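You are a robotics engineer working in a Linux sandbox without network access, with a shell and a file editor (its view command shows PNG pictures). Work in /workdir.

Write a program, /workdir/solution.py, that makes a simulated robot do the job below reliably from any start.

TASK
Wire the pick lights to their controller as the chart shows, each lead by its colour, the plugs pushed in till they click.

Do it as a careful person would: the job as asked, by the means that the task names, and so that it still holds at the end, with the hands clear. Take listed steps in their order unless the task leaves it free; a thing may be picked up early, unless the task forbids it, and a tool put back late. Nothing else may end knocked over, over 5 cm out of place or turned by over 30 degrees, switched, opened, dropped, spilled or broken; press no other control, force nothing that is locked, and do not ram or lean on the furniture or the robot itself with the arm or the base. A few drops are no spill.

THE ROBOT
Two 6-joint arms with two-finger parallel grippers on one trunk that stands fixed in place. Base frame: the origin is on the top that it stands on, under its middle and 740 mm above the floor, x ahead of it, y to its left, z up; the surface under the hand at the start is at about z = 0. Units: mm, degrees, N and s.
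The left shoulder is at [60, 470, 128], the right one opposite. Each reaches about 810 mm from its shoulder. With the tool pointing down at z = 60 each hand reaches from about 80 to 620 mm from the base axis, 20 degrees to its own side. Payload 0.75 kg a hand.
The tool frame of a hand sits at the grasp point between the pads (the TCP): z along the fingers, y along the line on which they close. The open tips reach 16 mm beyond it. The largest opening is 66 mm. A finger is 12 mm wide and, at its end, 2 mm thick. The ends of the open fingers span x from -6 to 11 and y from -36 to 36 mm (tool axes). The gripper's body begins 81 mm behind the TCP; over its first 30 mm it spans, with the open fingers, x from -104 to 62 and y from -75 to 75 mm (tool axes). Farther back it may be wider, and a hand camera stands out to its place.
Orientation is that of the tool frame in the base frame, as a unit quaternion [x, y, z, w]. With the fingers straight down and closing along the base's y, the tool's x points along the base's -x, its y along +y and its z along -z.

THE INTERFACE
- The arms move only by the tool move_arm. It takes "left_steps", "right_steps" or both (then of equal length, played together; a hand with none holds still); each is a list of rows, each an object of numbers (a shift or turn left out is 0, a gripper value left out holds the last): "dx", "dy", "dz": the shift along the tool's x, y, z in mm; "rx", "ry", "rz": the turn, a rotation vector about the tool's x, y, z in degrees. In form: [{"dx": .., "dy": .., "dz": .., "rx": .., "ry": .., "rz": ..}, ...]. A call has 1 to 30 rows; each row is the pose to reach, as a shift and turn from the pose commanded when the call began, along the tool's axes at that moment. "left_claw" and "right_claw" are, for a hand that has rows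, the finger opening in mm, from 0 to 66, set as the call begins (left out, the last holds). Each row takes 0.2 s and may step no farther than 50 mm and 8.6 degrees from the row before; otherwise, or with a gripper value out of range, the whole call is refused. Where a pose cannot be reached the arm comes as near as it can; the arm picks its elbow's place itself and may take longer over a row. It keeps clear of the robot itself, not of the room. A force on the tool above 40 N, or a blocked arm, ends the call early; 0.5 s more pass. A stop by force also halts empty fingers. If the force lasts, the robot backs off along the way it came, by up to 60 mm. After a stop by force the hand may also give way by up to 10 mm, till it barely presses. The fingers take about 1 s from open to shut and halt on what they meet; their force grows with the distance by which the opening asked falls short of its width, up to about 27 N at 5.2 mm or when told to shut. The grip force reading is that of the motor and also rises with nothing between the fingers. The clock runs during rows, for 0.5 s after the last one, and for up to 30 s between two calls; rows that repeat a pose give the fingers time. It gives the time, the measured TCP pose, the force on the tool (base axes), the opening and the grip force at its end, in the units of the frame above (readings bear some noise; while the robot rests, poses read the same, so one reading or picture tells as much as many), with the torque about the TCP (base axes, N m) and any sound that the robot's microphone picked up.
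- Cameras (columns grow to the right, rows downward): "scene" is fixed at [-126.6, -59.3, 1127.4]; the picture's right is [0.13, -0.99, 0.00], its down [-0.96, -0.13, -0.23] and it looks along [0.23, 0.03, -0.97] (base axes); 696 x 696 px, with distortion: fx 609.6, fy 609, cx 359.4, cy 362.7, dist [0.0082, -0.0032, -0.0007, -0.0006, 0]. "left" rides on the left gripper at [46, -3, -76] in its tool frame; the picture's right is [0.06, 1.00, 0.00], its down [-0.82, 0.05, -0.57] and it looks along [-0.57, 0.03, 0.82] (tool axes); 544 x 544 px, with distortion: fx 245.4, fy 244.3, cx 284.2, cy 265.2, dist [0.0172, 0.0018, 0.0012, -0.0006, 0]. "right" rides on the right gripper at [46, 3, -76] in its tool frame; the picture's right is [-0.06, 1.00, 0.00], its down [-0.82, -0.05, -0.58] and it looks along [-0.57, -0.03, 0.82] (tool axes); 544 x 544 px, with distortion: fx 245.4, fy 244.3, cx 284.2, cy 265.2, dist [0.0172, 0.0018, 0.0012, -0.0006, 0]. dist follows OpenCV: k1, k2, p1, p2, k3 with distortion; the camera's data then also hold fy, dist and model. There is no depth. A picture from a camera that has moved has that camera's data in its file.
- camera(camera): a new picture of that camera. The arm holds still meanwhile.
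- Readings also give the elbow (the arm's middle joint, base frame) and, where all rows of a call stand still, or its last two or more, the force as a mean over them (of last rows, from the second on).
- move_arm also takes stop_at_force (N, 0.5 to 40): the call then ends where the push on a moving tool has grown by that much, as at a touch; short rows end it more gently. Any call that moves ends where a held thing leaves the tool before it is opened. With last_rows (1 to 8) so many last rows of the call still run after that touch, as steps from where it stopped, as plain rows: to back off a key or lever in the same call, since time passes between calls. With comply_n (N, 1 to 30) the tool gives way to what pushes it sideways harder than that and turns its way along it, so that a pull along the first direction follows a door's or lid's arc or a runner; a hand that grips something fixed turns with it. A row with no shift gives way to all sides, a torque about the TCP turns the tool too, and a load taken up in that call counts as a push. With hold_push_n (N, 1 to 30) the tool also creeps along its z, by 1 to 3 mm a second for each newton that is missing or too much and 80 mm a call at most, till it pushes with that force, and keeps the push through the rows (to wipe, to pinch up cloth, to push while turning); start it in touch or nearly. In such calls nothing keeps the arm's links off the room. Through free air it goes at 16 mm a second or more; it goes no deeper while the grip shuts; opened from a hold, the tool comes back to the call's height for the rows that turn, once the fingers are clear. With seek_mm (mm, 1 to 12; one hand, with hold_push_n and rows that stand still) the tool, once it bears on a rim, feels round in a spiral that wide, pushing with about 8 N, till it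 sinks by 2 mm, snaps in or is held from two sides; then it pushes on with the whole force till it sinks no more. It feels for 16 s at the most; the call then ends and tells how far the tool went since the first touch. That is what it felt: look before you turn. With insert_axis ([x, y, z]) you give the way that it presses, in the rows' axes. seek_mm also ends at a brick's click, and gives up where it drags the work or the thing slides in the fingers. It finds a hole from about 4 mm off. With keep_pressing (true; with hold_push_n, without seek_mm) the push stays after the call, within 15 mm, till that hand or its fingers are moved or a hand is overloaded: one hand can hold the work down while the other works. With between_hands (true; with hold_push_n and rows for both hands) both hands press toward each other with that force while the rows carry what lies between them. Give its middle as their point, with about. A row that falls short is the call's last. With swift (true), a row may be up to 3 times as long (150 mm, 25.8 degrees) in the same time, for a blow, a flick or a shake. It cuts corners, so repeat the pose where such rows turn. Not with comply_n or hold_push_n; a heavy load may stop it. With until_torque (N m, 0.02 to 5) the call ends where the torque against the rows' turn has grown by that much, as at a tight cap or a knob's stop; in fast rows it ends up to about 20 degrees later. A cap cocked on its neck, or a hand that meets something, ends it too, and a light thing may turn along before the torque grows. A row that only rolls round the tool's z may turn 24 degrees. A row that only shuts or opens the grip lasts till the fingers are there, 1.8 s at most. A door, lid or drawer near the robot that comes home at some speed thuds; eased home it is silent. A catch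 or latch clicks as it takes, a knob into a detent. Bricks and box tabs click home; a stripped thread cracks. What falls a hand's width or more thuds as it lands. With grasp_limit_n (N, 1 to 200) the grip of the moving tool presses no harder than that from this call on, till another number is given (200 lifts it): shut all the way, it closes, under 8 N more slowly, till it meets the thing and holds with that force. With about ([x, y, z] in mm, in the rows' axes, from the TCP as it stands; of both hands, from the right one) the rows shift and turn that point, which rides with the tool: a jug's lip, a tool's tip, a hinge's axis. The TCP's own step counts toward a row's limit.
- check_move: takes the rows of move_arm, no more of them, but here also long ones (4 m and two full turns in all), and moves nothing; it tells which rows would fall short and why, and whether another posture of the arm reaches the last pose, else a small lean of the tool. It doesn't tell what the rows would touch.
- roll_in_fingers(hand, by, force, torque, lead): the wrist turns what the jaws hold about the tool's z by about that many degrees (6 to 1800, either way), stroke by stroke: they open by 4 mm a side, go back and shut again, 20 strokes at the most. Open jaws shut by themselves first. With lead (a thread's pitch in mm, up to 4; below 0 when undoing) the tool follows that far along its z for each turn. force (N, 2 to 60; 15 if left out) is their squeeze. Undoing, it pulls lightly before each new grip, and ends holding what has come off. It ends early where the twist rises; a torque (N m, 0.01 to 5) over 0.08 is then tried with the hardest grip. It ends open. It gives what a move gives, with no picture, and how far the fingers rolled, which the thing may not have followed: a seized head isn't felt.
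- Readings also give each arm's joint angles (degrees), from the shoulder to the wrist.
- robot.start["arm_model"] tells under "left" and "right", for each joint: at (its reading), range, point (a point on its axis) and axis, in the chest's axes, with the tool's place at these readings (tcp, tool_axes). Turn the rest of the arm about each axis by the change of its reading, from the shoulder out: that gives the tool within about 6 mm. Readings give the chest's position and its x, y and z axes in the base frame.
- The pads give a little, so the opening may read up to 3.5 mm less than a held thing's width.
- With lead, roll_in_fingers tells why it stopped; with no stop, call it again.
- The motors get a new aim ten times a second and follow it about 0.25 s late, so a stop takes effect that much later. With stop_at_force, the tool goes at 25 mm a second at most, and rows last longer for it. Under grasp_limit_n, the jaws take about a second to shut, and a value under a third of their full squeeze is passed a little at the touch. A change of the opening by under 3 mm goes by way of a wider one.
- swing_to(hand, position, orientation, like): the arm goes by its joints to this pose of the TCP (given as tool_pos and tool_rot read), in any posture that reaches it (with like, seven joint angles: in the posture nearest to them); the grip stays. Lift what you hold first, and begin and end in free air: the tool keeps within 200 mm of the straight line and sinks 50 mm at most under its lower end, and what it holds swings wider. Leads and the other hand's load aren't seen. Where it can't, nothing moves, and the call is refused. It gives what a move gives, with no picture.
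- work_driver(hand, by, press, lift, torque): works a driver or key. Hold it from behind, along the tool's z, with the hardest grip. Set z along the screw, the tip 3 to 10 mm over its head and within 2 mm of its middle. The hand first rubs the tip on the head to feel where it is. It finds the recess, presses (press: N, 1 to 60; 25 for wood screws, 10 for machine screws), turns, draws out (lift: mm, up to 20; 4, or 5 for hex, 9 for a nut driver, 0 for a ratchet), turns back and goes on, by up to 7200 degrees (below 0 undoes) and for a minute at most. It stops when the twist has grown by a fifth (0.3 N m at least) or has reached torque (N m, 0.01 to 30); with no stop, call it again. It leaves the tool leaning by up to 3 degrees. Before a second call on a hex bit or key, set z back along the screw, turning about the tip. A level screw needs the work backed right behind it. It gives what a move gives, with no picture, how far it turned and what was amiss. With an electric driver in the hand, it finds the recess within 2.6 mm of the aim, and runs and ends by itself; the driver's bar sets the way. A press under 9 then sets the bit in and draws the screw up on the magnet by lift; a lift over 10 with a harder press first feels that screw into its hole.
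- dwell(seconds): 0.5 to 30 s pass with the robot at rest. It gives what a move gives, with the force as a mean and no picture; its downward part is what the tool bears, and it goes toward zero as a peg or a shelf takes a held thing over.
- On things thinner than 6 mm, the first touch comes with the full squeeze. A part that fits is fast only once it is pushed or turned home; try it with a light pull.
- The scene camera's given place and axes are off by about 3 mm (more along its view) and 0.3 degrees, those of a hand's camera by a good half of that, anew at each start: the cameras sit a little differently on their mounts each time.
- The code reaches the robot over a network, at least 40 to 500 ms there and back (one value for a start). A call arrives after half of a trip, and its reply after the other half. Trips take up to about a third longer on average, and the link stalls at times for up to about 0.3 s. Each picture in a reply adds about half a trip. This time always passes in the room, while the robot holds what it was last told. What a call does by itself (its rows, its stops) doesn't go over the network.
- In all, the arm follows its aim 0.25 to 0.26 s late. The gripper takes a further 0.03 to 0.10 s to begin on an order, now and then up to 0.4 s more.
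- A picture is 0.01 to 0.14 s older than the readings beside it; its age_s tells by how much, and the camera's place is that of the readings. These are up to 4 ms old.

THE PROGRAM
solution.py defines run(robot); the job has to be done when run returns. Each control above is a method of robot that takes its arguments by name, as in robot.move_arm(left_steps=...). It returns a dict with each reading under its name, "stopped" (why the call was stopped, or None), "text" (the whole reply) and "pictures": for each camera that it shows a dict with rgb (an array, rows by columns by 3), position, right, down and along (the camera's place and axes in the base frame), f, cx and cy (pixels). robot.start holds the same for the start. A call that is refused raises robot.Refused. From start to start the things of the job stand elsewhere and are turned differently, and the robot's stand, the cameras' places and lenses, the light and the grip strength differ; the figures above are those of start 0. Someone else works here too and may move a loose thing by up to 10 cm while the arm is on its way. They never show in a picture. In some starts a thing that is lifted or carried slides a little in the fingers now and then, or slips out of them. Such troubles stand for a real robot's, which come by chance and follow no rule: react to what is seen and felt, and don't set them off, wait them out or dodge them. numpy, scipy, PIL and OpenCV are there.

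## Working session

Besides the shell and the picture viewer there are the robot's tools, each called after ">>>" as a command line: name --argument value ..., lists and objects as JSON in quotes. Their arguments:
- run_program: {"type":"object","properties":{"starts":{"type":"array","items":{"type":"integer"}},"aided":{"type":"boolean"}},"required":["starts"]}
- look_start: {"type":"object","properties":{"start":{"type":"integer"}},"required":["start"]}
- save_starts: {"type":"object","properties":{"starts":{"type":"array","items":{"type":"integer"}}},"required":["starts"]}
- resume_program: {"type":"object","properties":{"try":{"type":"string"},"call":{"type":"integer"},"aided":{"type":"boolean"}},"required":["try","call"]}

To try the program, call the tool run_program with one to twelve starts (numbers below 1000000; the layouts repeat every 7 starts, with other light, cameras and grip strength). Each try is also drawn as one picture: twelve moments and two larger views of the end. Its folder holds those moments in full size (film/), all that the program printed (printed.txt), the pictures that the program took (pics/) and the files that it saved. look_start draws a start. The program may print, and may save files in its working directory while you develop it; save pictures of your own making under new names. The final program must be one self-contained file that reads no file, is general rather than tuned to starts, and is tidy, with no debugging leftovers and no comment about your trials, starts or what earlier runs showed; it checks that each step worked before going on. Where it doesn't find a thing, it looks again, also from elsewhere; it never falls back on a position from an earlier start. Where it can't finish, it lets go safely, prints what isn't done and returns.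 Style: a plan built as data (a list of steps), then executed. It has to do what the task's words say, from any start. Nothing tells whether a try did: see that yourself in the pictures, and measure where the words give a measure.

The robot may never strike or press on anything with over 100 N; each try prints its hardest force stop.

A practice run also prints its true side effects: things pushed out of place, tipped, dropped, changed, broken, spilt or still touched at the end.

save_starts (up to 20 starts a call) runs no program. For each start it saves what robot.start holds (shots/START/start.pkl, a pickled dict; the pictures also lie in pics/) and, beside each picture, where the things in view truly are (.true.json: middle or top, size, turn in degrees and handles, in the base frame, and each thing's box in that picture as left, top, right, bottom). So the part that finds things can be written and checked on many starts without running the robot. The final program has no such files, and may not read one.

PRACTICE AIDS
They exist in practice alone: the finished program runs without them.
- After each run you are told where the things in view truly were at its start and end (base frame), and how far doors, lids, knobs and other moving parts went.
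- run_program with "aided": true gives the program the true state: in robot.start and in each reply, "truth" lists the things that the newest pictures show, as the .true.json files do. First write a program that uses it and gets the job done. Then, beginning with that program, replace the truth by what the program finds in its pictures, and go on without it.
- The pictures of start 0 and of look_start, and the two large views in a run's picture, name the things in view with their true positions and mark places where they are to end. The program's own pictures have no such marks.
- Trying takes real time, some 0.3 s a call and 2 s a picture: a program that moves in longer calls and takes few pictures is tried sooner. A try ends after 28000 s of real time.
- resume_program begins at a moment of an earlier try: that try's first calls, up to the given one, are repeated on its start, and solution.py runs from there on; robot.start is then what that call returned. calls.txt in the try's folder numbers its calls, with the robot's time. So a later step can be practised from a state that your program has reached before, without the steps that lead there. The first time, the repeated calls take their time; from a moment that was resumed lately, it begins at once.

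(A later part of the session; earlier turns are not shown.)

```bash
cd /workdir/src; cat a_geo.py b_cal.py c_plug.py
```

```text
"""Wires the pick lights to their controller as the chart shows. Units: mm, degrees, N."""
import contextlib
import itertools
from collections import namedtuple

import cv2
import numpy as np
from scipy.spatial.transform import Rotation

# ---------------------------------------------------------------- poses (4 x 4 matrices)


def pose(place=(0, 0, 0), turn=(0, 0, 0)):
    matrix = np.eye(4)
    matrix[:3, :3] = cv2.Rodrigues(np.radians(np.array(turn, float)))[0]
    matrix[:3, 3] = place
    return matrix


def frame(place, rotation):
    matrix = pose(place)
    matrix[:3, :3] = rotation.as_matrix()
    return matrix


def inv(matrix):
    return np.linalg.inv(matrix)


def apply(matrix, points):
    return np.asarray(points, float) @ matrix[:3, :3].T + matrix[:3, 3]


def turn_of(matrix):
    return Rotation.from_matrix(matrix[:3, :3]).as_rotvec(degrees=True)


def difference(to, start):
    """Shift and turn, along the base axes, that lead from one pose to another."""
    return np.r_[to[:3, 3] - start[:3, 3], turn_of(to @ inv(start))]


def moved(matrix, change):
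    """The pose shifted and turned about its own origin, along the base axes."""
    result = pose(turn=change[3:]) @ matrix
    result[:3, 3] = matrix[:3, 3] + change[:3]
    return result


def flat(x, y, z, heading=0.0):
    return pose((x, y, z), (0, 0, heading))


def heading_of(matrix):
    return np.degrees(np.arctan2(matrix[1, 0], matrix[0, 0]))


def screws(axes, points):
    """Twists, as columns, of one degree about each axis through its point."""
    axes = np.radians(axes)
    return np.c_[np.cross(points, axes), axes].T


def own_twists(matrix):
    """Twists of a shift along and a turn about each of a frame's own axes."""
    axes = matrix[:3, :3].T
    return np.c_[np.r_[axes.T, np.zeros((3, 3))], screws(axes, matrix[:3, 3])]


def unit(vectors):
    return vectors / (np.linalg.norm(vectors, axis=-1, keepdims=True) + 1e-9)


# ---------------------------------------------------------------- pictures

GAMMA = 2.2
# Hue, its tolerance and the least saturation of each colour.
COLOURS = {"green": (134, 28, 0.32), "red": (2, 16, 0.42), "blue": (220, 20, 0.42),
           "yellow": (47, 10, 0.5), "orange": (32, 8, 0.55)}


def sample(image, pixels, mode=cv2.INTER_CUBIC):
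    pixels = pixels.astype(np.float32)
    return cv2.remap(image, pixels[..., 0], pixels[..., 1], mode, borderMode=cv2.BORDER_CONSTANT)


class View:
    """A picture with its lens and the pose of its camera."""

    def __init__(self, picture):
        self.rgb = picture["rgb"]
        axes = np.array([picture["right"], picture["down"], picture["along"]]).T
        self.pose = self.read_pose = frame(picture["position"], Rotation.from_matrix(axes))
        self.focal = np.array([picture["f"], picture.get("fy", picture["f"])])
        self.centre = np.array([picture["cx"], picture["cy"]])
        self.dist = np.array(picture.get("dist", np.zeros(5)), float)
        self.light = cv2.GaussianBlur((self.rgb.astype(np.float32) / 255) ** GAMMA, (0, 0), 0.6)
        self.gray = self.light.mean(2)
        self.free = np.ones(self.gray.shape, np.uint8)
        self.hsv = cv2.cvtColor(cv2.GaussianBlur(self.balanced(), (0, 0), 0.7), cv2.COLOR_RGB2HSV)
        self.masks = {}

    def balanced(self):
        values = self.rgb[::3, ::3].reshape(-1, 3).astype(np.float32) + 1
        values = values[values.max(1) < 254]
        values = values[values.max(1) >= np.percentile(values.max(1), 70)]
        white = np.median(values / values.mean(1, keepdims=True), 0)
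        return self.rgb.astype(np.float32) / 255 / white

    def mask(self, colour):
        if colour not in self.masks:
            hue, tolerance, least = COLOURS[colour]
            h, s, v = np.moveaxis(self.hsv, -1, 0)
            near = np.abs((h - hue + 180) % 360 - 180) < tolerance
            self.masks[colour] = (near & (s > least) & (s * v > 0.06)).astype(np.float32)
        return self.masks[colour]

    def local(self, points):
        return (points - self.pose[:3, 3]) @ self.pose[:3, :3]

    def project(self, points):
        local = self.local(points)
        x, y = (local[..., i] / np.maximum(local[..., 2], 1) for i in (0, 1))
        k1, k2, p1, p2, k3 = self.dist
        r2 = np.minimum(x * x + y * y, 4)
        k = 1 + r2 * (k1 + r2 * (k2 + r2 * k3))
        bent = [x * k + 2 * p1 * x * y + p2 * (r2 + 2 * x * x), y * k + p1 * (r2 + 2 * y * y) + 2 * p2 * x * y]
        return np.stack(bent, -1) * self.focal + self.centre

    def rays(self, pixels):
        lens = np.array([[self.focal[0], 0, self.centre[0]], [0, self.focal[1], self.centre[1]], [0, 0, 1]])
        plain = cv2.undistortPoints(np.array(pixels, float).reshape(-1, 1, 2), lens, self.dist).reshape(-1, 2)
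        return unit(np.c_[plain, np.ones(len(plain))]) @ self.pose[:3, :3].T

    def at_height(self, pixels, z):
        rays, eye = self.rays(pixels), self.pose[:3, 3]
        return eye + rays * ((z - eye[2]) / np.minimum(rays[:, 2:], -1e-3))

    def shows(self, points):
        """Which of the points lie in the picture and are not behind the fingers."""
        pixels = self.project(points).reshape(1, -1, 2).clip(-9, 9999)
        free = np.concatenate([sample(self.free, part, cv2.INTER_NEAREST)[0]
                               for part in np.array_split(pixels, pixels.shape[1] // 30000 + 1, 1)])
        return (free.reshape(points.shape[:-1]) > 0) & (self.local(points)[..., 2] > 20)

    def normals(self, edges):
        """Pixels of edge points, and the picture's direction across each edge."""
        pixels = self.project(edges[:, :3])
        along = self.project(edges[:, :3] + 0.3 * edges[:, 6:9]) - pixels
        side = self.project(edges[:, :3] + 0.3 * edges[:, 3:6]) - pixels
        normals = unit(along[:, ::-1] * [1, -1])
        return pixels, normals * np.sign((normals * side).sum(1, keepdims=True))

    def misfit(self, points, pixels, normals):
        """How far points lie from their edges in the picture, and how a twist of them changes that."""
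        across = lambda shift: ((self.project(points + shift) - pixels) * normals).sum(1)
        error = across(0)
        slope = np.stack([(across(0.01 * axis) - error) / 0.01 for axis in np.eye(3)], 1)
        return error, np.c_[slope, np.cross(points, slope)]


def placed(matrix, edges):
    """Edge rows (point, side, tangent, flag) carried into another frame."""
    turn = matrix[:3, :3].T
    return np.c_[apply(matrix, edges[:, :3]), edges[:, 3:6] @ turn, edges[:, 6:9] @ turn, edges[:, 9:]]


def peaks(strength, allowed, offsets):
    """For each profile: the offset of its best peak, the peak's height, and whether it is a true peak."""
    best = np.argmax(strength * allowed * (1 - 0.3 * (offsets / offsets[-1]) ** 2), 1)
    inner = best.clip(1, len(offsets) - 2)
    a, b, c = (strength[np.arange(len(best)), inner + i] for i in (-1, 0, 1))
    fine = np.clip(0.25 * (a - c) / np.minimum(a - 2 * b + c, -1e-9), -0.5, 0.5)
    return offsets[inner] + fine, b, (best == inner) & (b >= a) & (b >= c)


def blobs(mask, least=6):
    """Pixels of each connected patch of a mask."""
    count, labels, stats, _ = cv2.connectedComponentsWithStats(mask.astype(np.uint8))
    return [np.argwhere(labels == i)[:, ::-1].astype(float) for i in range(1, count) if stats[i, 4] >= least]


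# ---------------------------------------------------------------- the arms' geometry and the rail

HANDS = ("left", "right")
JOINTS = [0, 1, 3, 4, 5, 6]
BOXES, CONTROLLER = 5, 2
# A box's frame lies on the table under the middle of its face; x points into the box.
PORT_SIDE, PORT_HEIGHT, PORT_SIZE = 26.0, 34.0, (6.82, 4.9)
BUTTON, BUTTON_HEIGHTS = np.array([42.0, -26.0]), (74.0, 85.0)
FINGER_OUTLINE = np.array([[5, 0, 17], [-6, 0, 17], [-32, 0, -47], [-33, 2, -62],
                           [-33, 80, -62], [18, 80, -31], [18, 18, -31]], float)


class Chain:
    """The kinematics of one arm."""

    def __init__(self, start, hand):
        model = start["arm_model"][hand]
        chest = np.array(start["chest position"])
        self.zero = np.array(model["at"])[JOINTS]
        self.points = np.array(model["point"])[JOINTS] + chest
        self.axes = unit(np.array(model["axis"])[JOINTS])
        self.limits = np.array(model["range"])[JOINTS]
        self.tool = frame(model["tcp"] + chest, Rotation.from_matrix(np.array(model["tool_axes"]).T))

    def forward(self, angles):
        """The tool's pose and the joints' twists."""
        link, axes, points = np.eye(4), [], []
        for axis, point, angle in zip(self.axes, self.points, angles - self.zero):
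            axes.append(link[:3, :3] @ axis)
            points.append(apply(link, point))
            step = pose(turn=axis * angle)
            step[:3, 3] = point - step[:3, :3] @ point
            link = link @ step
        return link @ self.tool, screws(np.array(axes), np.array(points))

    def elbow(self, angles):
        place = self.points[2]
        for joint in (1, 0):
            place = self.points[joint] + apply(pose(turn=self.axes[joint] * (angles - self.zero)[joint]),
                                               place - self.points[joint])
        return place

    def solve(self, target, angles):
        """The joint angles next to the given ones that reach the target, or None."""
        for _ in range(30):
            tool, twists = self.forward(angles)
            slope = np.r_[twists[:3] + np.cross(twists[3:].T, tool[:3, 3]).T, np.degrees(twists[3:])]
            change = np.linalg.lstsq(slope, difference(target, tool), rcond=None)[0]
            angles = angles + change / max(1, np.abs(change).max() / 20)
            if np.abs(change).max() < 1e-3:
                return angles
        return None


def rectangle(middle, wide, high, kind, counts, trim):
    """Edge rows of a rectangle: bright inside (kind 1), dark inside (-1) or a thin bright line (0)."""
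    middle, wide, high = (np.array(v, float) for v in (middle, wide, high))
    return np.array([np.r_[middle + sign * out + t * along, -sign * (kind or 1) * unit(out), unit(along), kind == 0]
                     for along, out, count in ((wide, high, counts[0]), (high, wide, counts[1]))
                     for sign in (-1, 1) for t in np.linspace(-trim, trim, count)])


def box_edges(box):
    """The ports and the name plate of a pick light, or the ports and the display of the controller."""
    if box == CONTROLLER:
        top = rectangle((41.12, 23.1, 83), (0, 23.3, 0), (12.08, 0, 0), -1, (14, 8), 0.7)
    else:
        top = rectangle((13.63, 0, 70), (0, 45, 0), (9.75, 0, 0), 1, (20, 8), 0.85)
    ports = [rectangle((0, side, PORT_HEIGHT), (0, PORT_SIZE[0], 0), (0, 0, PORT_SIZE[1]),
                       -(box == CONTROLLER), (6, 4), 0.7) for side in (PORT_SIDE, -PORT_SIDE)]
    return np.vstack([np.c_[rows, np.tile((box, 3 * box + part), (len(rows), 1))]
                      for part, rows in enumerate([top] + ports)])


RAIL_EDGES = np.vstack([box_edges(box) for box in range(BOXES)])


def hide_fingers(view, tool, gap):
    hidden = np.ones(view.gray.shape, np.uint8)
    hidden[2:-40, 2:-2] = 0
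    for side in (-1, 1):
        outline = apply(tool, (FINGER_OUTLINE + [0, gap / 2, 0]) * [1, side, 1])
        cv2.fillPoly(hidden, [view.project(outline).round().astype(np.int32)], 1)
    view.free = 1 - cv2.dilate(hidden, np.ones((9, 9), np.uint8))


def find_buttons(view):
    """The places of the five buttons from left to right: two orange ones on each side of the green one."""
    def spots(colour, z):
        found = []
        for pixels in blobs(view.mask(colour)):
            points = view.at_height(pixels, z)[:, :2]
            if 2.2 < np.sqrt(np.linalg.eigvalsh(np.cov(points.T)).clip(0)).mean() < 9:
                found.append(points.mean(0))
        return found

    best, least = None, 10.0
    orange = [p for p in spots("orange", BUTTON_HEIGHTS[0]) if np.linalg.norm(p) < 800]
    for green in spots("green", BUTTON_HEIGHTS[1]):
        for four in itertools.combinations(orange[:16], 4):
            row = np.array(sorted(list(four) + [green], key=lambda p: -p[1]))
            gaps = np.linalg.norm(np.diff(row, axis=0), axis=1)
            crooked = np.linalg.svd(row - row.mean(0))[1][1]
            if (row[CONTROLLER] == green).all() and 100 < gaps.min() and gaps.max() < 260 and crooked < least:
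                best, least = row, crooked
    return best


def contrast(view, pixels, normals, lines):
    """How strongly the picture shows each edge, a step or a thin line, at each of its trial pixels."""
    at = lambda t: sample(view.gray, (pixels + t * normals[:, None]).clip(-9, 9999))
    strength = np.where(lines[:, None] > 0, 0.8 * (2 * at(0) - at(-1.5) - at(1.5)), at(0.5) - at(-0.5))
    return strength / (at(0).mean(1, keepdims=True).clip(0) + 0.0014)


def square(reach, step):
    return np.array(list(itertools.product(np.arange(-reach, reach + 0.1, step), repeat=2)))


Sighting = namedtuple("Sighting", "view rows pixels normals")


class Calibration:
    """Joint offsets and camera mount of each arm and the places of the boxes, fitted to the boxes' edges."""
    ARM = {"left": slice(0, 12), "right": slice(12, 24)}
    RAIL, SPACING = slice(24, 28), slice(28, 33)
    SPREAD = np.r_[2 * [1, 1, 1, 3, 3, 3, 1.7, 1.7, 1.7, 0.3, 0.3, 0.3], 15, 15, 1.5, 1, 4, 4, 0.01, 4, 4]
    JITTER = np.array([0.15, 0.15, 0.15, 0.08, 0.08, 0.08, 0.1])

    def __init__(self, chains, buttons):
        self.chains = chains
        left = unit(buttons[0] - buttons[-1])
        ahead = np.array([left[1], -left[0]])
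        middle = buttons[CONTROLLER] + ahead * ((buttons - buttons[CONTROLLER]) @ ahead).mean()
        origin = middle - BUTTON[0] * ahead - BUTTON[1] * left
        self.guess = np.r_[np.zeros(24), origin, 0, np.degrees(np.arctan2(ahead[1], ahead[0])),
                           (buttons - buttons[CONTROLLER]) @ left]
        self.values = self.guess.copy()
        self.sightings = []
        self.information = np.diag(self.SPREAD ** -2.0)

    def offsets(self, hand):
        return self.values[self.ARM[hand]][:6]

    def rail(self):
        return flat(*self.values[self.RAIL])

    def box(self, box):
        return self.rail() @ pose((0, self.values[self.SPACING][box], 0))

    def port(self, port):
        """The frame of a port's mouth; the ports count from the left, two to a box."""
        return self.box(port // 2) @ pose((0, -PORT_SIDE if port % 2 else PORT_SIDE, PORT_HEIGHT))

    def edges(self):
        edges = RAIL_EDGES.copy()
        edges[:, 1] += self.values[self.SPACING][edges[:, 10].astype(int)]
        return placed(self.rail(), edges)

    def place(self, view):
        """Gives a hand camera's view its true pose; returns that pose's twists for the arm's values."""
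        values, chain = self.values[self.ARM[view.hand]], self.chains[view.hand]
        view.tool, twists = chain.forward(view.angles + values[:6])
        view.pose = view.tool @ view.mount @ pose(values[6:9], values[9:])
        return np.c_[twists, own_twists(view.pose)]

    def equations(self, sighting, tolerance, noise=0.4):
        """The normal equations of one picture, with that picture's own small errors taken out."""
        view, count = sighting.view, len(self.values)
        arm, edges = self.place(view), self.edges()[sighting.rows]
        error, wrench = view.misfit(edges[:, :3], sighting.pixels, sighting.normals)
        rail = wrench @ own_twists(self.rail())
        slope = np.zeros((len(error), count + 7))
        slope[:, self.ARM[view.hand]] = -wrench @ arm
        slope[:, self.RAIL] = np.c_[wrench[:, :3], rail[:, 5]]
        slope[np.arange(len(error)), self.SPACING.start + edges[:, 10].astype(int)] = rail[:, 1]
        slope[:, count:] = own = np.c_[wrench @ own_twists(view.pose), 1 - edges[:, 9]]
        rest = error
        for _ in range(3):
            weights = 1 / (1 + (rest / tolerance) ** 2) / noise ** 2
            absorb = np.linalg.solve(own.T * weights @ own + np.diag(self.JITTER ** -2), own.T * weights)
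            rest = error - own @ absorb @ error
        shared = slope[:, :count]
        reduced = (shared - own @ absorb @ shared).T * weights
        return reduced @ shared, reduced @ error, rest

    def refit(self):
        for _ in range(2):
            self.information = np.diag(self.SPREAD ** -2.0)
            pull = self.information @ (self.values - self.guess)
            for sighting in self.sightings:
                matrix, vector, _ = self.equations(sighting, 0.5)
                self.information, pull = self.information + matrix, pull + vector
            self.values = self.values - np.linalg.solve(self.information, pull)

    def measure(self, view, wander):
        """Finds the edges next to where they are expected; each rectangle may first shift as a whole."""
        self.place(view)
        edges = self.edges()
        pixels, normals = view.normals(edges)
        visible = view.shows(edges[:, :3]) & (np.linalg.norm(view.local(edges[:, :3]), axis=1) < 330)
        shifts = square(wander, 1.0)
        for part in np.unique(edges[visible, 11]):
            own = visible & (edges[:, 11] == part)
            score = contrast(view, pixels[own, None] + shifts, normals[own], edges[own, 9]).clip(-0.2, 0.6).sum(0)
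            pixels[own] += shifts[score.argmax()]
        offsets = np.arange(-2, 2.1, 0.5)
        strength = contrast(view, pixels[:, None] + normals[:, None] * offsets[:, None], normals, edges[:, 9])
        offset, height, good = peaks(strength, 1, offsets)
        rows = np.flatnonzero(visible & good & (height > 0.11))
        return Sighting(view, rows, (pixels + normals * offset[:, None])[rows], normals[rows]), visible

    def search(self, view):
        """Finds the boxes in a picture whose pose is still some degrees off."""
        self.place(view)
        edges = self.edges()
        rows = np.flatnonzero((np.linalg.norm(view.project(edges[:, :3]) - view.centre, axis=1) < 190)
                              & (view.local(edges[:, :3])[:, 2] > 30) & (edges[:, 9] == 0))
        if len(rows) < 30:
            return None
        image = cv2.GaussianBlur(16 * np.sqrt(view.gray ** (1 / GAMMA) + 0.016), (0, 0), 1.5)
        slopes = cv2.merge([cv2.Sobel(image, -1, *order) / 8 * view.free for order in ((1, 0), (0, 1))])
        shifts = square(66, 2.0)
        start, best, found = view.pose, -np.inf, None
        toward = edges[rows, :3].mean(0) - start[:3, 3]
        for roll, nearer in itertools.product((-6, -4, -2, 0, 2, 4, 6), (-0.08, -0.04, 0, 0.04, 0.08)):
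            view.pose = moved(start, np.r_[nearer * toward, roll * unit(toward)])
            pixels, normals = view.normals(edges[rows])
            score = (sample(slopes, pixels + shifts[:, None], cv2.INTER_LINEAR) * normals).sum(2).clip(-0.3, 0.6).mean(1)
            if score.max() > best:
                best, found = score.max(), Sighting(view, rows, pixels + shifts[score.argmax()], normals)
        return found

    def add(self, view, search=False):
        """Takes a picture into the fit, if it shows the boxes well; tells whether it did."""
        before = self.values

        def settle(sighting, tolerance, noise):
            for _ in range(3):
                matrix, vector, rest = self.equations(sighting, tolerance, noise)
                pull = vector + self.information @ (self.values - before)
                self.values = self.values - np.linalg.solve(matrix + self.information, pull)
            return rest

        rough = self.search(view) if search else None
        if rough:
            settle(rough, 50, 8)
        for wander, tolerance, noise in ((10, 3, 3), (6, 1.5, 1.5), (2, 0.8, 0.4), (0, 0.5, 0.4), (0, 0.5, 0.4)):
            sighting, visible = self.measure(view, wander)
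            matched = sighting.rows[np.abs(settle(sighting, tolerance, noise)) < 0.7] if len(sighting.rows) else []
        ports = RAIL_EDGES[:, 11] % 3 > 0
        good = len(matched) > 0.55 * visible.sum() and ports[matched].sum() > max(15, 0.45 * ports[visible].sum())
        if good:
            self.sightings.append(sighting)
            self.refit()
        else:
            self.values = before
        self.place(view)
        return good
# ---------------------------------------------------------------- plugs

# A plug's frame lies in the middle of its coloured body; x points to the nose, z to the side with the tab.
BODY, BODY_ROUNDING = np.array([13.85, 7.9, 6.5]), 1.8
NOSE, BOOT, BOOT_RADII = 13.0, 10.0, (4.8, 3.35)
TIP = BODY[0] + NOSE


def plug_outline(plug, eye):
    """Edge rows of the outline that a plug's body and boot show to an eye."""
    eye, core, rows = apply(inv(plug), eye), BODY - BODY_ROUNDING, []
    for axis, count in ((0, 12), (1, 7), (2, 4)):
        along, others = np.eye(3)[axis], [i for i in range(3) if i != axis]
        for signs in itertools.product((-1, 1), repeat=2):
            corner = np.zeros(3)
            corner[others] = signs
            out = unit(np.cross(along, corner * core - eye))
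            out *= np.sign(out @ corner)
            if (out * corner >= 0).all():
                rows += [np.r_[(corner + t * along) * core + BODY_ROUNDING * out, out, along]
                         for t in np.linspace(-0.92, 0.92, count)]
    for sign, t in itertools.product((-1, 1), np.linspace(0.35, 0.95, 5)):
        out = sign * unit(np.cross((1, 0, 0), eye))
        rows.append(np.r_[(-BODY[0] - BOOT * t, 0, 0) + out * np.interp(t, (0, 1), BOOT_RADII), out, 1, 0, 0])
    return placed(plug, np.array(rows))


def plug_patch(view, plug, margin):
    """A mask of the pixels that a plug covers."""
    corners = np.array(list(itertools.product((-1, 1), repeat=3))) * (BODY + margin)
    boot = corners * (1, 0.55, 0.6) - (BOOT, 0, 0)
    patch = np.zeros(view.gray.shape, np.uint8)
    for points in (apply(plug, corners), apply(plug, boot)):
        if (view.local(points)[:, 2] > 20).all():
            cv2.fillConvexPoly(patch, cv2.convexHull(view.project(points).round().astype(np.int32)), 1)
    return patch


def trace_plug(view, colour, plug, reach):
    """Where the picture has the edge of that colour, across each point of the plug's outline."""
    edges = plug_outline(plug, view.pose[:3, 3])
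    pixels, normals = view.normals(edges)
    offsets = np.arange(-reach - 2.5, reach + 2.6, 0.5)
    line = (pixels[:, None] + normals[:, None] * offsets[:, None]).clip(-9, 9999)
    inside, light = sample(view.mask(colour), line, cv2.INTER_LINEAR), sample(view.light, line)
    strength = np.linalg.norm(light[:, 6:-4] - light[:, 4:-6], axis=2)
    offset, _, good = peaks(strength, inside[:, :-10] - inside[:, 10:] > 0.6, offsets[5:-5])
    good &= (pixels.min(1) > 5) & (pixels.max(1) < min(view.gray.shape) - 6)
    return edges[good, :3], (pixels + normals * offset[:, None])[good], normals[good], len(edges)


Fit = namedtuple("Fit", "pose share spread")


def fit_plug(views, colour, guess, spread):
    """Fits a plug's pose to its outlines; spread says how sure the guess is, along its own axes."""
    plug, prior = guess, np.diag(np.array(spread, float) ** -2)
    for reach in (16, 12, 8, 6, 4, 3, 2, 2):
        traces = [trace_plug(view, colour, plug, reach) for view in views]
        errors, slopes = zip(*(view.misfit(*trace[:3]) for view, trace in zip(views, traces)))
        error, slope = np.concatenate(errors), np.vstack(slopes) @ own_twists(plug)
        away, rest = difference(inv(guess) @ plug, np.eye(4)), error
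        for _ in range(3):
            weights = 1 / (1 + (rest / (0.25 * reach)) ** 2) / 0.4 ** 2
            information = slope.T * weights @ slope + prior
            change = -np.linalg.solve(information, slope.T * weights @ error + prior @ away)
            rest = error + slope @ change
        plug = plug @ pose(change[:3], change[3:])
    share = (np.abs(rest) < 0.7).sum() / sum(trace[3] for trace in traces)
    return Fit(plug, share, np.sqrt(np.diag(np.linalg.inv(information))))
```

```bash
cd /workdir/src; cat d_arm.py dev.py e_table.py f_grasp.py
```

```text
# ---------------------------------------------------------------- moving an arm

# Friction holds each joint back by about this much from where it is told to go.
JOINT_LAG = np.array([0.2, 0.6, 0.47, 0.2, 0.25, 0.22])
JOINT_STIFFNESS = np.array([1.05, 15, 12, 1.05, 2.1, 0.14])  # N m for each degree
ELBOW_ROOM = {"left": 180, "right": 72}  # how far an elbow may swing out sideways; on the right is a wall
LEAST_BEND = 35  # of an elbow
WRIST = 197  # how far the wrist lies behind the grasp point
ROW_KEYS = ("dx", "dy", "dz", "rx", "ry", "rz")


class Trouble(Exception):
    """A step did not work."""


def hand_pose(place, heading=0.0, lean=0.0, roll=0.0):
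    """The tool pointing down, its camera facing along the heading and its fingers leaning that way."""
    return flat(*place, heading) @ pose(turn=(roll, 0, 0)) @ pose(turn=(0, 180 - lean, 0))


def hand_heading(tool):
    return np.degrees(np.arctan2(-tool[0, 1], tool[1, 1]))


def between(first, last, share):
    """A pose between two poses of a hand; its heading turns by way of straight ahead, never of straight back."""
    headings = hand_heading(first), hand_heading(last)
    first, last = (moved(tool, np.r_[np.zeros(5), -heading]) for tool, heading in zip((first, last), headings))
    tool = moved(first, share * difference(last, first))
    return moved(tool, np.r_[np.zeros(5), np.interp(share, (0, 1), headings)])


def raised(tool, height):
    return pose((0, 0, max(0, height - tool[2, 3]))) @ tool


class Arm:
    """Moves one arm in true poses, making up for its joint offsets and its friction."""

    def __init__(self, robot, hand, chain):
        self.robot, self.hand, self.chain = robot, hand, chain
        self.side = 1 if hand == "left" else -1
        self.calibration = None
        self.clicked = False
        self.read(robot.start)
        self.lead = np.zeros(6)  # the commanded joint angles less the ones that are read

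    def read(self, reply):
        value = lambda name: np.array(reply[f"{self.hand}_{name}"], float)
        self.reading = frame(value("tool_pos"), Rotation.from_quat(value("tool_rot")))
        self.angles = self.chain.solve(self.reading, value("joint angles")[JOINTS])
        self.gap = float(value("finger_gap"))
        self.force = value("wrist_force")  #DBG
        self.clicked |= any(sound in str(reply.get("heard")) for sound in ("snap", "click"))
        self.reply = reply  #DBG

    @property
    def offsets(self):
        return self.calibration.offsets(self.hand) if self.calibration else np.zeros(6)

    @property
    def tool(self):
        return self.chain.forward(self.angles + self.offsets)[0]

    def cramped(self, angles):
        return self.side * (self.chain.elbow(angles) - self.chain.points[0])[1] > ELBOW_ROOM[self.hand]

    def reaches(self, target):
        """Whether the arm takes this pose with its elbow bent and every joint well within its range."""
        x, y, _ = apply(target, (0, 0, -WRIST)) - self.chain.points[0]
        swing = np.degrees(np.arctan2(y, x))
        seed = np.array([-self.side * swing, 10, 100, 0, 65, -self.side * (swing - hand_heading(target))])
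        angles = self.chain.solve(target, seed)
        return (angles is not None and np.abs(angles - seed).max() < 80 and not self.cramped(angles)
                and angles[2] > LEAST_BEND and (np.abs(angles - self.chain.limits.T) > 8).all()
                and (self.chain.limits[:, 0] < angles).all() and (angles < self.chain.limits[:, 1]).all())

    def posture(self, target, angles):
        """Joint angles for the target, the tool leaning away from the shoulder where the elbow needs that."""
        axis = unit(np.cross((0, 0, 1), target[:3, 3] - self.chain.points[0]))
        for tilt in range(40):
            angles = self.chain.solve(moved(target, np.r_[0, 0, 0, tilt * axis]), angles)
            if angles is None:
                break
            if not self.cramped(angles):
                return angles
        raise Trouble(f"the {self.hand} arm cannot reach {target[:3, 3].round()}")

    def go(self, *targets, step=30.0, claw=None, hold=0):
        """Moves in straight lines through the given poses."""
        here, angles, offsets = self.tool, self.angles, self.offsets
        turned, lead, commands = angles, self.lead, []
        for target in targets:
            change = difference(target, here)
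            count = int(np.ceil(max(1e-3, np.linalg.norm(change[:3]) / step, np.linalg.norm(change[3:]) / 7)))
            for i in range(1, count + 1):
                angles = self.posture(moved(here, change * i / count), angles + offsets) - offsets
                moving = np.abs(angles - turned) > 0.04
                lead = np.where(moving, np.sign(angles - turned) * JOINT_LAG, lead)
                turned = np.where(moving, angles, turned)
                commands.append(angles + lead)
            here = target
        began = self.angles
        self.send(commands + commands[-1:] * hold, claw)
        travel = np.abs(self.angles - began)
        self.lead = np.where(travel > 5, lead, np.where(travel > 0.12, (self.lead + lead) / 2, self.lead))
        note(self, here)  #DBG
        if np.linalg.norm(self.tool[:3, 3] - here[:3, 3]) > 14:
            self.lead = lead
            raise Trouble(f"the {self.hand} hand did not get to {here[:3, 3].round()}")

    def press(self, target, line, force):
        """Goes toward the target with the joints' springs wound up so as to push along the x axis of `line`."""
        angles = self.posture(target, self.angles + self.offsets)
        point, way = line[:3, 3], line[:3, 0]
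        onward = self.posture(pose(4 * np.sign(force) * way) @ target, angles) - angles
        torques = np.degrees(self.chain.forward(angles)[1].T @ np.r_[way, np.cross(point, way)]) * force / 1000
        start = self.angles + self.lead
        end = angles - self.offsets + np.clip(onward / 0.1, -1, 1) * JOINT_LAG + torques / JOINT_STIFFNESS
        self.send([start + (end - start) * share for share in (0.35, 0.7, 1)], None)
        note(self, target, force)  #DBG

    def grip(self, opening):
        """Moves the fingers alone."""
        self.send([self.angles + self.lead] * 6, opening)
        note(self, self.tool)  #DBG

    def send(self, commands, claw):
        """Plays joint commands as rows, in as few calls as the limits allow."""
        start, steps = self.angles + self.lead, []
        for before, after in zip([start] + commands, commands):
            change = difference(self.chain.forward(after)[0], self.chain.forward(before)[0])
            count = int(max(np.linalg.norm(change[:3]) / 45, np.linalg.norm(change[3:]) / 8)) + 1
            steps += [before + (after - before) * i / count for i in range(1, count + 1)]
        for first in range(0, len(steps), 30):
            origin = inv(self.chain.forward(start)[0])
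            rows = [origin @ self.chain.forward(angles)[0] for angles in steps[first:first + 30]]
            call = {self.hand + "_steps": [dict(zip(ROW_KEYS, map(float, np.r_[row[:3, 3], turn_of(row)]))) for row in rows]}
            if claw is not None:
                call[self.hand + "_claw"] = float(claw)
            reply = self.robot.move_arm(**call)
            self.read(reply)
            start = steps[first + len(rows) - 1]
            self.lead = start - self.angles
            if "out of reach" in reply["text"] and np.abs(self.lead).max() > 1:
                self.lead = np.zeros(6)
                start = self.angles
            if reply["stopped"]:
                self.lead = np.zeros(6)
                note(self, self.tool)  #DBG
                raise Trouble(reply["stopped"])

    def look(self):
        view = View(self.robot.camera(camera=self.hand)["pictures"][self.hand])
        view.hand, view.angles, view.gap = self.hand, self.angles, self.gap
        view.mount = inv(self.reading) @ view.read_pose
        hide_fingers(view, self.reading, self.gap)
        if self.calibration:
            self.calibration.place(view)
        keep(view)  #DBG
        return view


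import pickle, time, sys
np.set_printoptions(precision=1,suppress=True,linewidth=200)
OUT=open('log.txt','w'); LOG=[]; NV=[0]; LINES=[]
def say(*a):
    print(*a,file=OUT,flush=True); LINES.append(' '.join(map(str,a)))
def note(s,target,force=None):
    r=s.reply; f=sys._getframe(2); tag=f.f_code.co_name+('<'+f.f_back.f_code.co_name if f.f_code.co_name=='travel' else '')
    extra=[l for l in r['text'].split('\n') if not l.startswith(('left_','right_','chest','time_s','left joints','right joints','hardest','stops so'))]
    if len(LOG)>520: pickle.dump(LOG,open('log.pkl','wb')); raise SystemError('too long')
    LOG.append(dict(hand=s.hand,tag=tag,target=target,tool=s.tool,lead=s.lead,angles=s.angles,force=force,F=s.force,gap=s.gap,t=r['time_s'],extra=extra))
    say('%.0f'%r['time_s'],s.hand[0],tag,'' if force is None else force,target[:3,3].round(),'err',difference(s.tool,target),'F',s.force.round(),'gap',s.gap,*['!! '+e[:200] for e in extra])
def keep(v):
    d={k:getattr(v,k) for k in('pose','read_pose','focal','centre','dist','hand','angles','gap','mount','tool') if hasattr(v,k)}; d['png']=cv2.imencode('.png',v.rgb)[1]
    pickle.dump(d,open('v%03d.pkl'%NV[0],'wb')); v.n=NV[0]; say('   view',NV[0]); NV[0]+=1
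def keepmap(t):
    m=t.maps; im=np.dstack([m['blue'],m['green']*.7+m['yellow'],m['red']+m['yellow']])[::-1,::-1]
    cv2.imwrite('map%03d.png'%(NV[0]-1),(im.clip(0,1)*255).astype(np.uint8))
def show(T): return np.r_[T[:3,3],Rotation.from_matrix(T[:3,:3]).as_euler('xyz',degrees=True)]
def limit(job):
    if sum('TROUBLE' in l for l in LINES)>7: summary(job); raise SystemError('too many troubles')
def summary(job):
    pickle.dump(LOG,open('log.pkl','wb'))
    c=lambda w:sum(w in l for l in LINES)
    print('picks',c('  pick '),'touches',c('   touch'),'shoves',c(' shove ')//3,'troubles',c('TROUBLE'),'views',NV[0])


# ---------------------------------------------------------------- the chart and the leads on the table

LEADS = ("green", "red", "blue", "yellow")
CHART_HEIGHT = 170.0


def read_chart(view, buttons):
    """The two ports of each lead. The chart behind the rail draws the boxes as they stand, and each lead
    as a coloured U from one box to the next; the port at either end of the row stays empty."""
    places = {}
    for colour in LEADS:
        pixels = np.argwhere(view.mask(colour) * view.free)[:, ::-1]
        points = view.at_height(pixels, CHART_HEIGHT)[:, :2] - buttons[CONTROLLER] if len(pixels) else pixels
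        points = points[(np.abs(points - (230, 0)) < (200, 400)).all(1)]
        if len(points) < 8:
            return None
        places[colour] = np.median(points, 0)
    order = sorted(LEADS, key=lambda colour: -places[colour][1])
    steps = np.abs(np.diff([places[colour] for colour in order], axis=0))
    if steps[:, 0].max() < 70 and 35 < steps[:, 1].min() and steps[:, 1].max() < 170:
        return {colour: (2 * i + 1, 2 * i + 2) for i, colour in enumerate(order)}
    return None


class Table:
    """What the hand cameras last saw of the leads, as a map from above for each colour."""
    CELL = 1.5
    X, Y = np.arange(-130, 250, CELL), np.arange(-480, 480, CELL)
    HEADINGS = np.arange(-170, 181, 10.0)

    def __init__(self):
        x, y = np.meshgrid(self.X, self.Y, indexing="ij")
        self.points = np.dstack([x, y, np.full(x.shape, BODY[2])])
        self.maps = {colour: np.zeros(x.shape, np.float32) for colour in LEADS}
        self.patterns = [self.pattern(heading) for heading in self.HEADINGS]

    def pattern(self, heading):
        """Weights that add up to 1 on a plug: colour on its body and boot, none beside it or at its nose."""
        x, y = np.meshgrid(*2 * [np.arange(-25, 26) * self.CELL], indexing="ij")
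        along, across, _ = np.moveaxis(apply(flat(0, 0, 0, -heading), np.dstack([x, y, 0 * x])), -1, 0)
        zones = [(0.7, -13, 13, 0, 7), (0.3, -34, -15, 0, 2.5), (-0.4, -12, 12, 14, 18), (-0.4, 20, 32, 0, 7)]
        weights = np.zeros(x.shape, np.float32)
        for weight, back, front, inner, outer in zones:
            zone = (back <= along) & (along <= front) & (inner <= np.abs(across)) & (np.abs(across) <= outer)
            weights += weight * zone / zone.sum()
        return weights

    def update(self, view, seated):
        """Takes in a picture; the plugs that sit in their ports hide the table behind them."""
        free = view.free.copy()
        for plug in seated:
            free[plug_patch(view, plug, 4) > 0] = 0
        pixels = view.project(self.points).clip(-9, 9999)
        rays = unit(self.points - view.pose[:3, 3])
        seen = (sample(free, pixels, cv2.INTER_NEAREST) > 0) & (rays[..., 2] < -0.66) & (rays @ view.pose[:3, 2] > 0.4)
        for colour in LEADS:
            self.maps[colour][seen] = sample(view.mask(colour), pixels, cv2.INTER_LINEAR)[seen]

    @contextlib.contextmanager
    def changing(self, colour):
        """Forgets a lead's place once it has been handled."""
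        try:
            yield
        finally:
            self.maps[colour][:] = 0

    def plugs(self, colour, most, level):
        """The poses of the loose plugs of that colour, from left to right."""
        scores = np.array([cv2.filter2D(self.maps[colour], -1, pattern, borderType=cv2.BORDER_CONSTANT)
                           for pattern in self.patterns])
        best, found = scores.max(0), []
        while len(found) < most and best.max() > 0.58:
            i, j = np.unravel_index(best.argmax(), best.shape)
            found.append(flat(self.X[i], self.Y[j], level + BODY[2], self.HEADINGS[scores[:, i, j].argmax()]))
            say("      plug", colour, show(found[-1])[[0, 1, 5]], "%.2f" % best.max())  #DBG
            best[(np.abs(apply(inv(found[-1]), self.points)[..., :2]) < (26, 15)).all(2)] = 0
        return sorted(found, key=lambda plug: -plug[1, 3])

    def room(self, colour, plug):
        """A function that tells how far places lie from every lead, but for this plug and its end of the cable."""
        taken = sum(self.maps[other] for other in LEADS if other != colour)
        taken = taken + self.maps[colour] * (np.linalg.norm(self.points - apply(plug, (-35, 0, 0)), axis=2) > 60)
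        distance = self.CELL * cv2.distanceTransform((taken < 0.3).astype(np.uint8), cv2.DIST_L2, 5)
        cells = lambda points: (points[..., 1::-1] - (self.Y[0], self.X[0])) / self.CELL
        return lambda points: sample(distance, cells(points), cv2.INTER_NEAREST)


# ---------------------------------------------------------------- ways to hold a plug

FINGER_TIP = np.array([4.0, 0, 16])  # the middle of the fingers' ends, in the tool's frame


class Grasp(namedtuple("Grasp", "hand turn lean roll back opening rise", defaults=(0, 15, 0, 5, 30, 1))):
    """The fingertips pinch a plug's sides `back` behind its middle and end `rise` above its underside."""

    def tool(self, plug):
        tilt = hand_pose((0, 0, 0), heading_of(plug) + self.turn, self.lean, self.roll)
        corners = apply(tilt, list(itertools.product((-5.2, 5.2), (-self.opening / 2, self.opening / 2), [0])))
        tips = apply(flat(*plug[:3, 3], heading_of(plug)), (-self.back, 0, self.rise - BODY[2] - corners[:, 2].min()))
        return pose(tips) @ tilt @ pose(-FINGER_TIP)

    def carried(self, plug):
        """The tool's pose with the plug, held this way, in that place; a lifted plug lines up with the pads."""
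        return self._replace(roll=0).tool(plug)

    @property
    def firm(self):
        """Whether a plug held this way can be pushed into a port."""
        return self.turn == 0 and 5 <= self.lean and abs(self.roll) <= 10 and self.rise < 3 and self.back < 12


# Turn, lean and roll of the hand, the handiest first.
TILTS = sorted(itertools.product((0, 180), (15, 6, 25, -5, -20), (0, 10, -10, 20, -20, 30, -30)),
               key=lambda tilt: tilt[0] / 60 + abs(tilt[1] - 15) / 10 + abs(tilt[2]) / 8)
# Back, opening and rise of the fingers, the best first: the last two reach over a cable and take the boot.
PINCHES = [(5, 30, 1), (5, 23, 1), (1, 23, 1), (9, 23, 1), (5, 26, 5.5), (19, 20, 1)]


def gripper_points(opening):
    fingers = [(x, opening / 2 + thick * side, z) for side in (0, 1) for z, thick, ends in
               ((16, 2, (-1.3, 9.2)), (-15, 11, (-13, 21)), (-47, 20, (-24, 32))) for x in ends]
    body = [(x, y * side, z) for side in (0, 0.5, 1) for z in (-72, -111)
            for x, y in ((-104, 30), (-32, 75), (32, 75), (72, 22))]
    points = np.array(fingers + body)
    return np.vstack([points, points * (1, -1, 1)])


def mast_clearance(tool, opening):
    points = apply(tool, gripper_points(opening))
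    return (np.linalg.norm(points[:, :2], axis=1) - np.interp(points[:, 2], (60, 70, 110, 130), (52, 38, 38, 25))).min()


def base_clearance(tool, opening, shoulder):
    return np.linalg.norm((apply(tool, gripper_points(opening)) - shoulder)[:, :2], axis=1).min() - 92


def rail_clearance(tool, opening, rail):
    """How far the hand keeps from the boxes and from the chart behind them."""
    x, _, z = apply(inv(rail) @ tool, gripper_points(opening)).T
    return min(np.maximum(-x, z - 88).min(), np.maximum(80 - x, z - 265).min())


def free_pinch(view, plug, grasp, failed):
    """The grasp with its fingers set where no other lead lies under them or between them and the plug."""
    taken = np.max([view.mask(colour) for colour in LEADS], 0) * (1 - plug_patch(view, plug, 1.2))

    def cost(rank):
        back, opening, rise = PINCHES[rank]
        inner = 9 if back < BODY[0] else 5.5
        spots = [(x - back, side * y, 2.5 - BODY[2]) for x in range(-7, 8) for side in (-1, 1)
                 for y in np.arange(inner, opening / 2 + 3.5)]
        covered = sample(taken, view.project(apply(flat(*plug[:3, 3], heading_of(plug)), spots))[None]).sum()
        tried = sum(other[-3:] == PINCHES[rank] for other in failed)
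        return rank + 6 * tried + (min(covered, 4) + covered / 15 if rise > 3 else min(covered, 20))

    back, opening, rise = PINCHES[min(range(len(PINCHES)) if abs(grasp.roll) <= 10 else range(1, 4), key=cost)]
    return grasp._replace(back=back, opening=opening, rise=rise)
```

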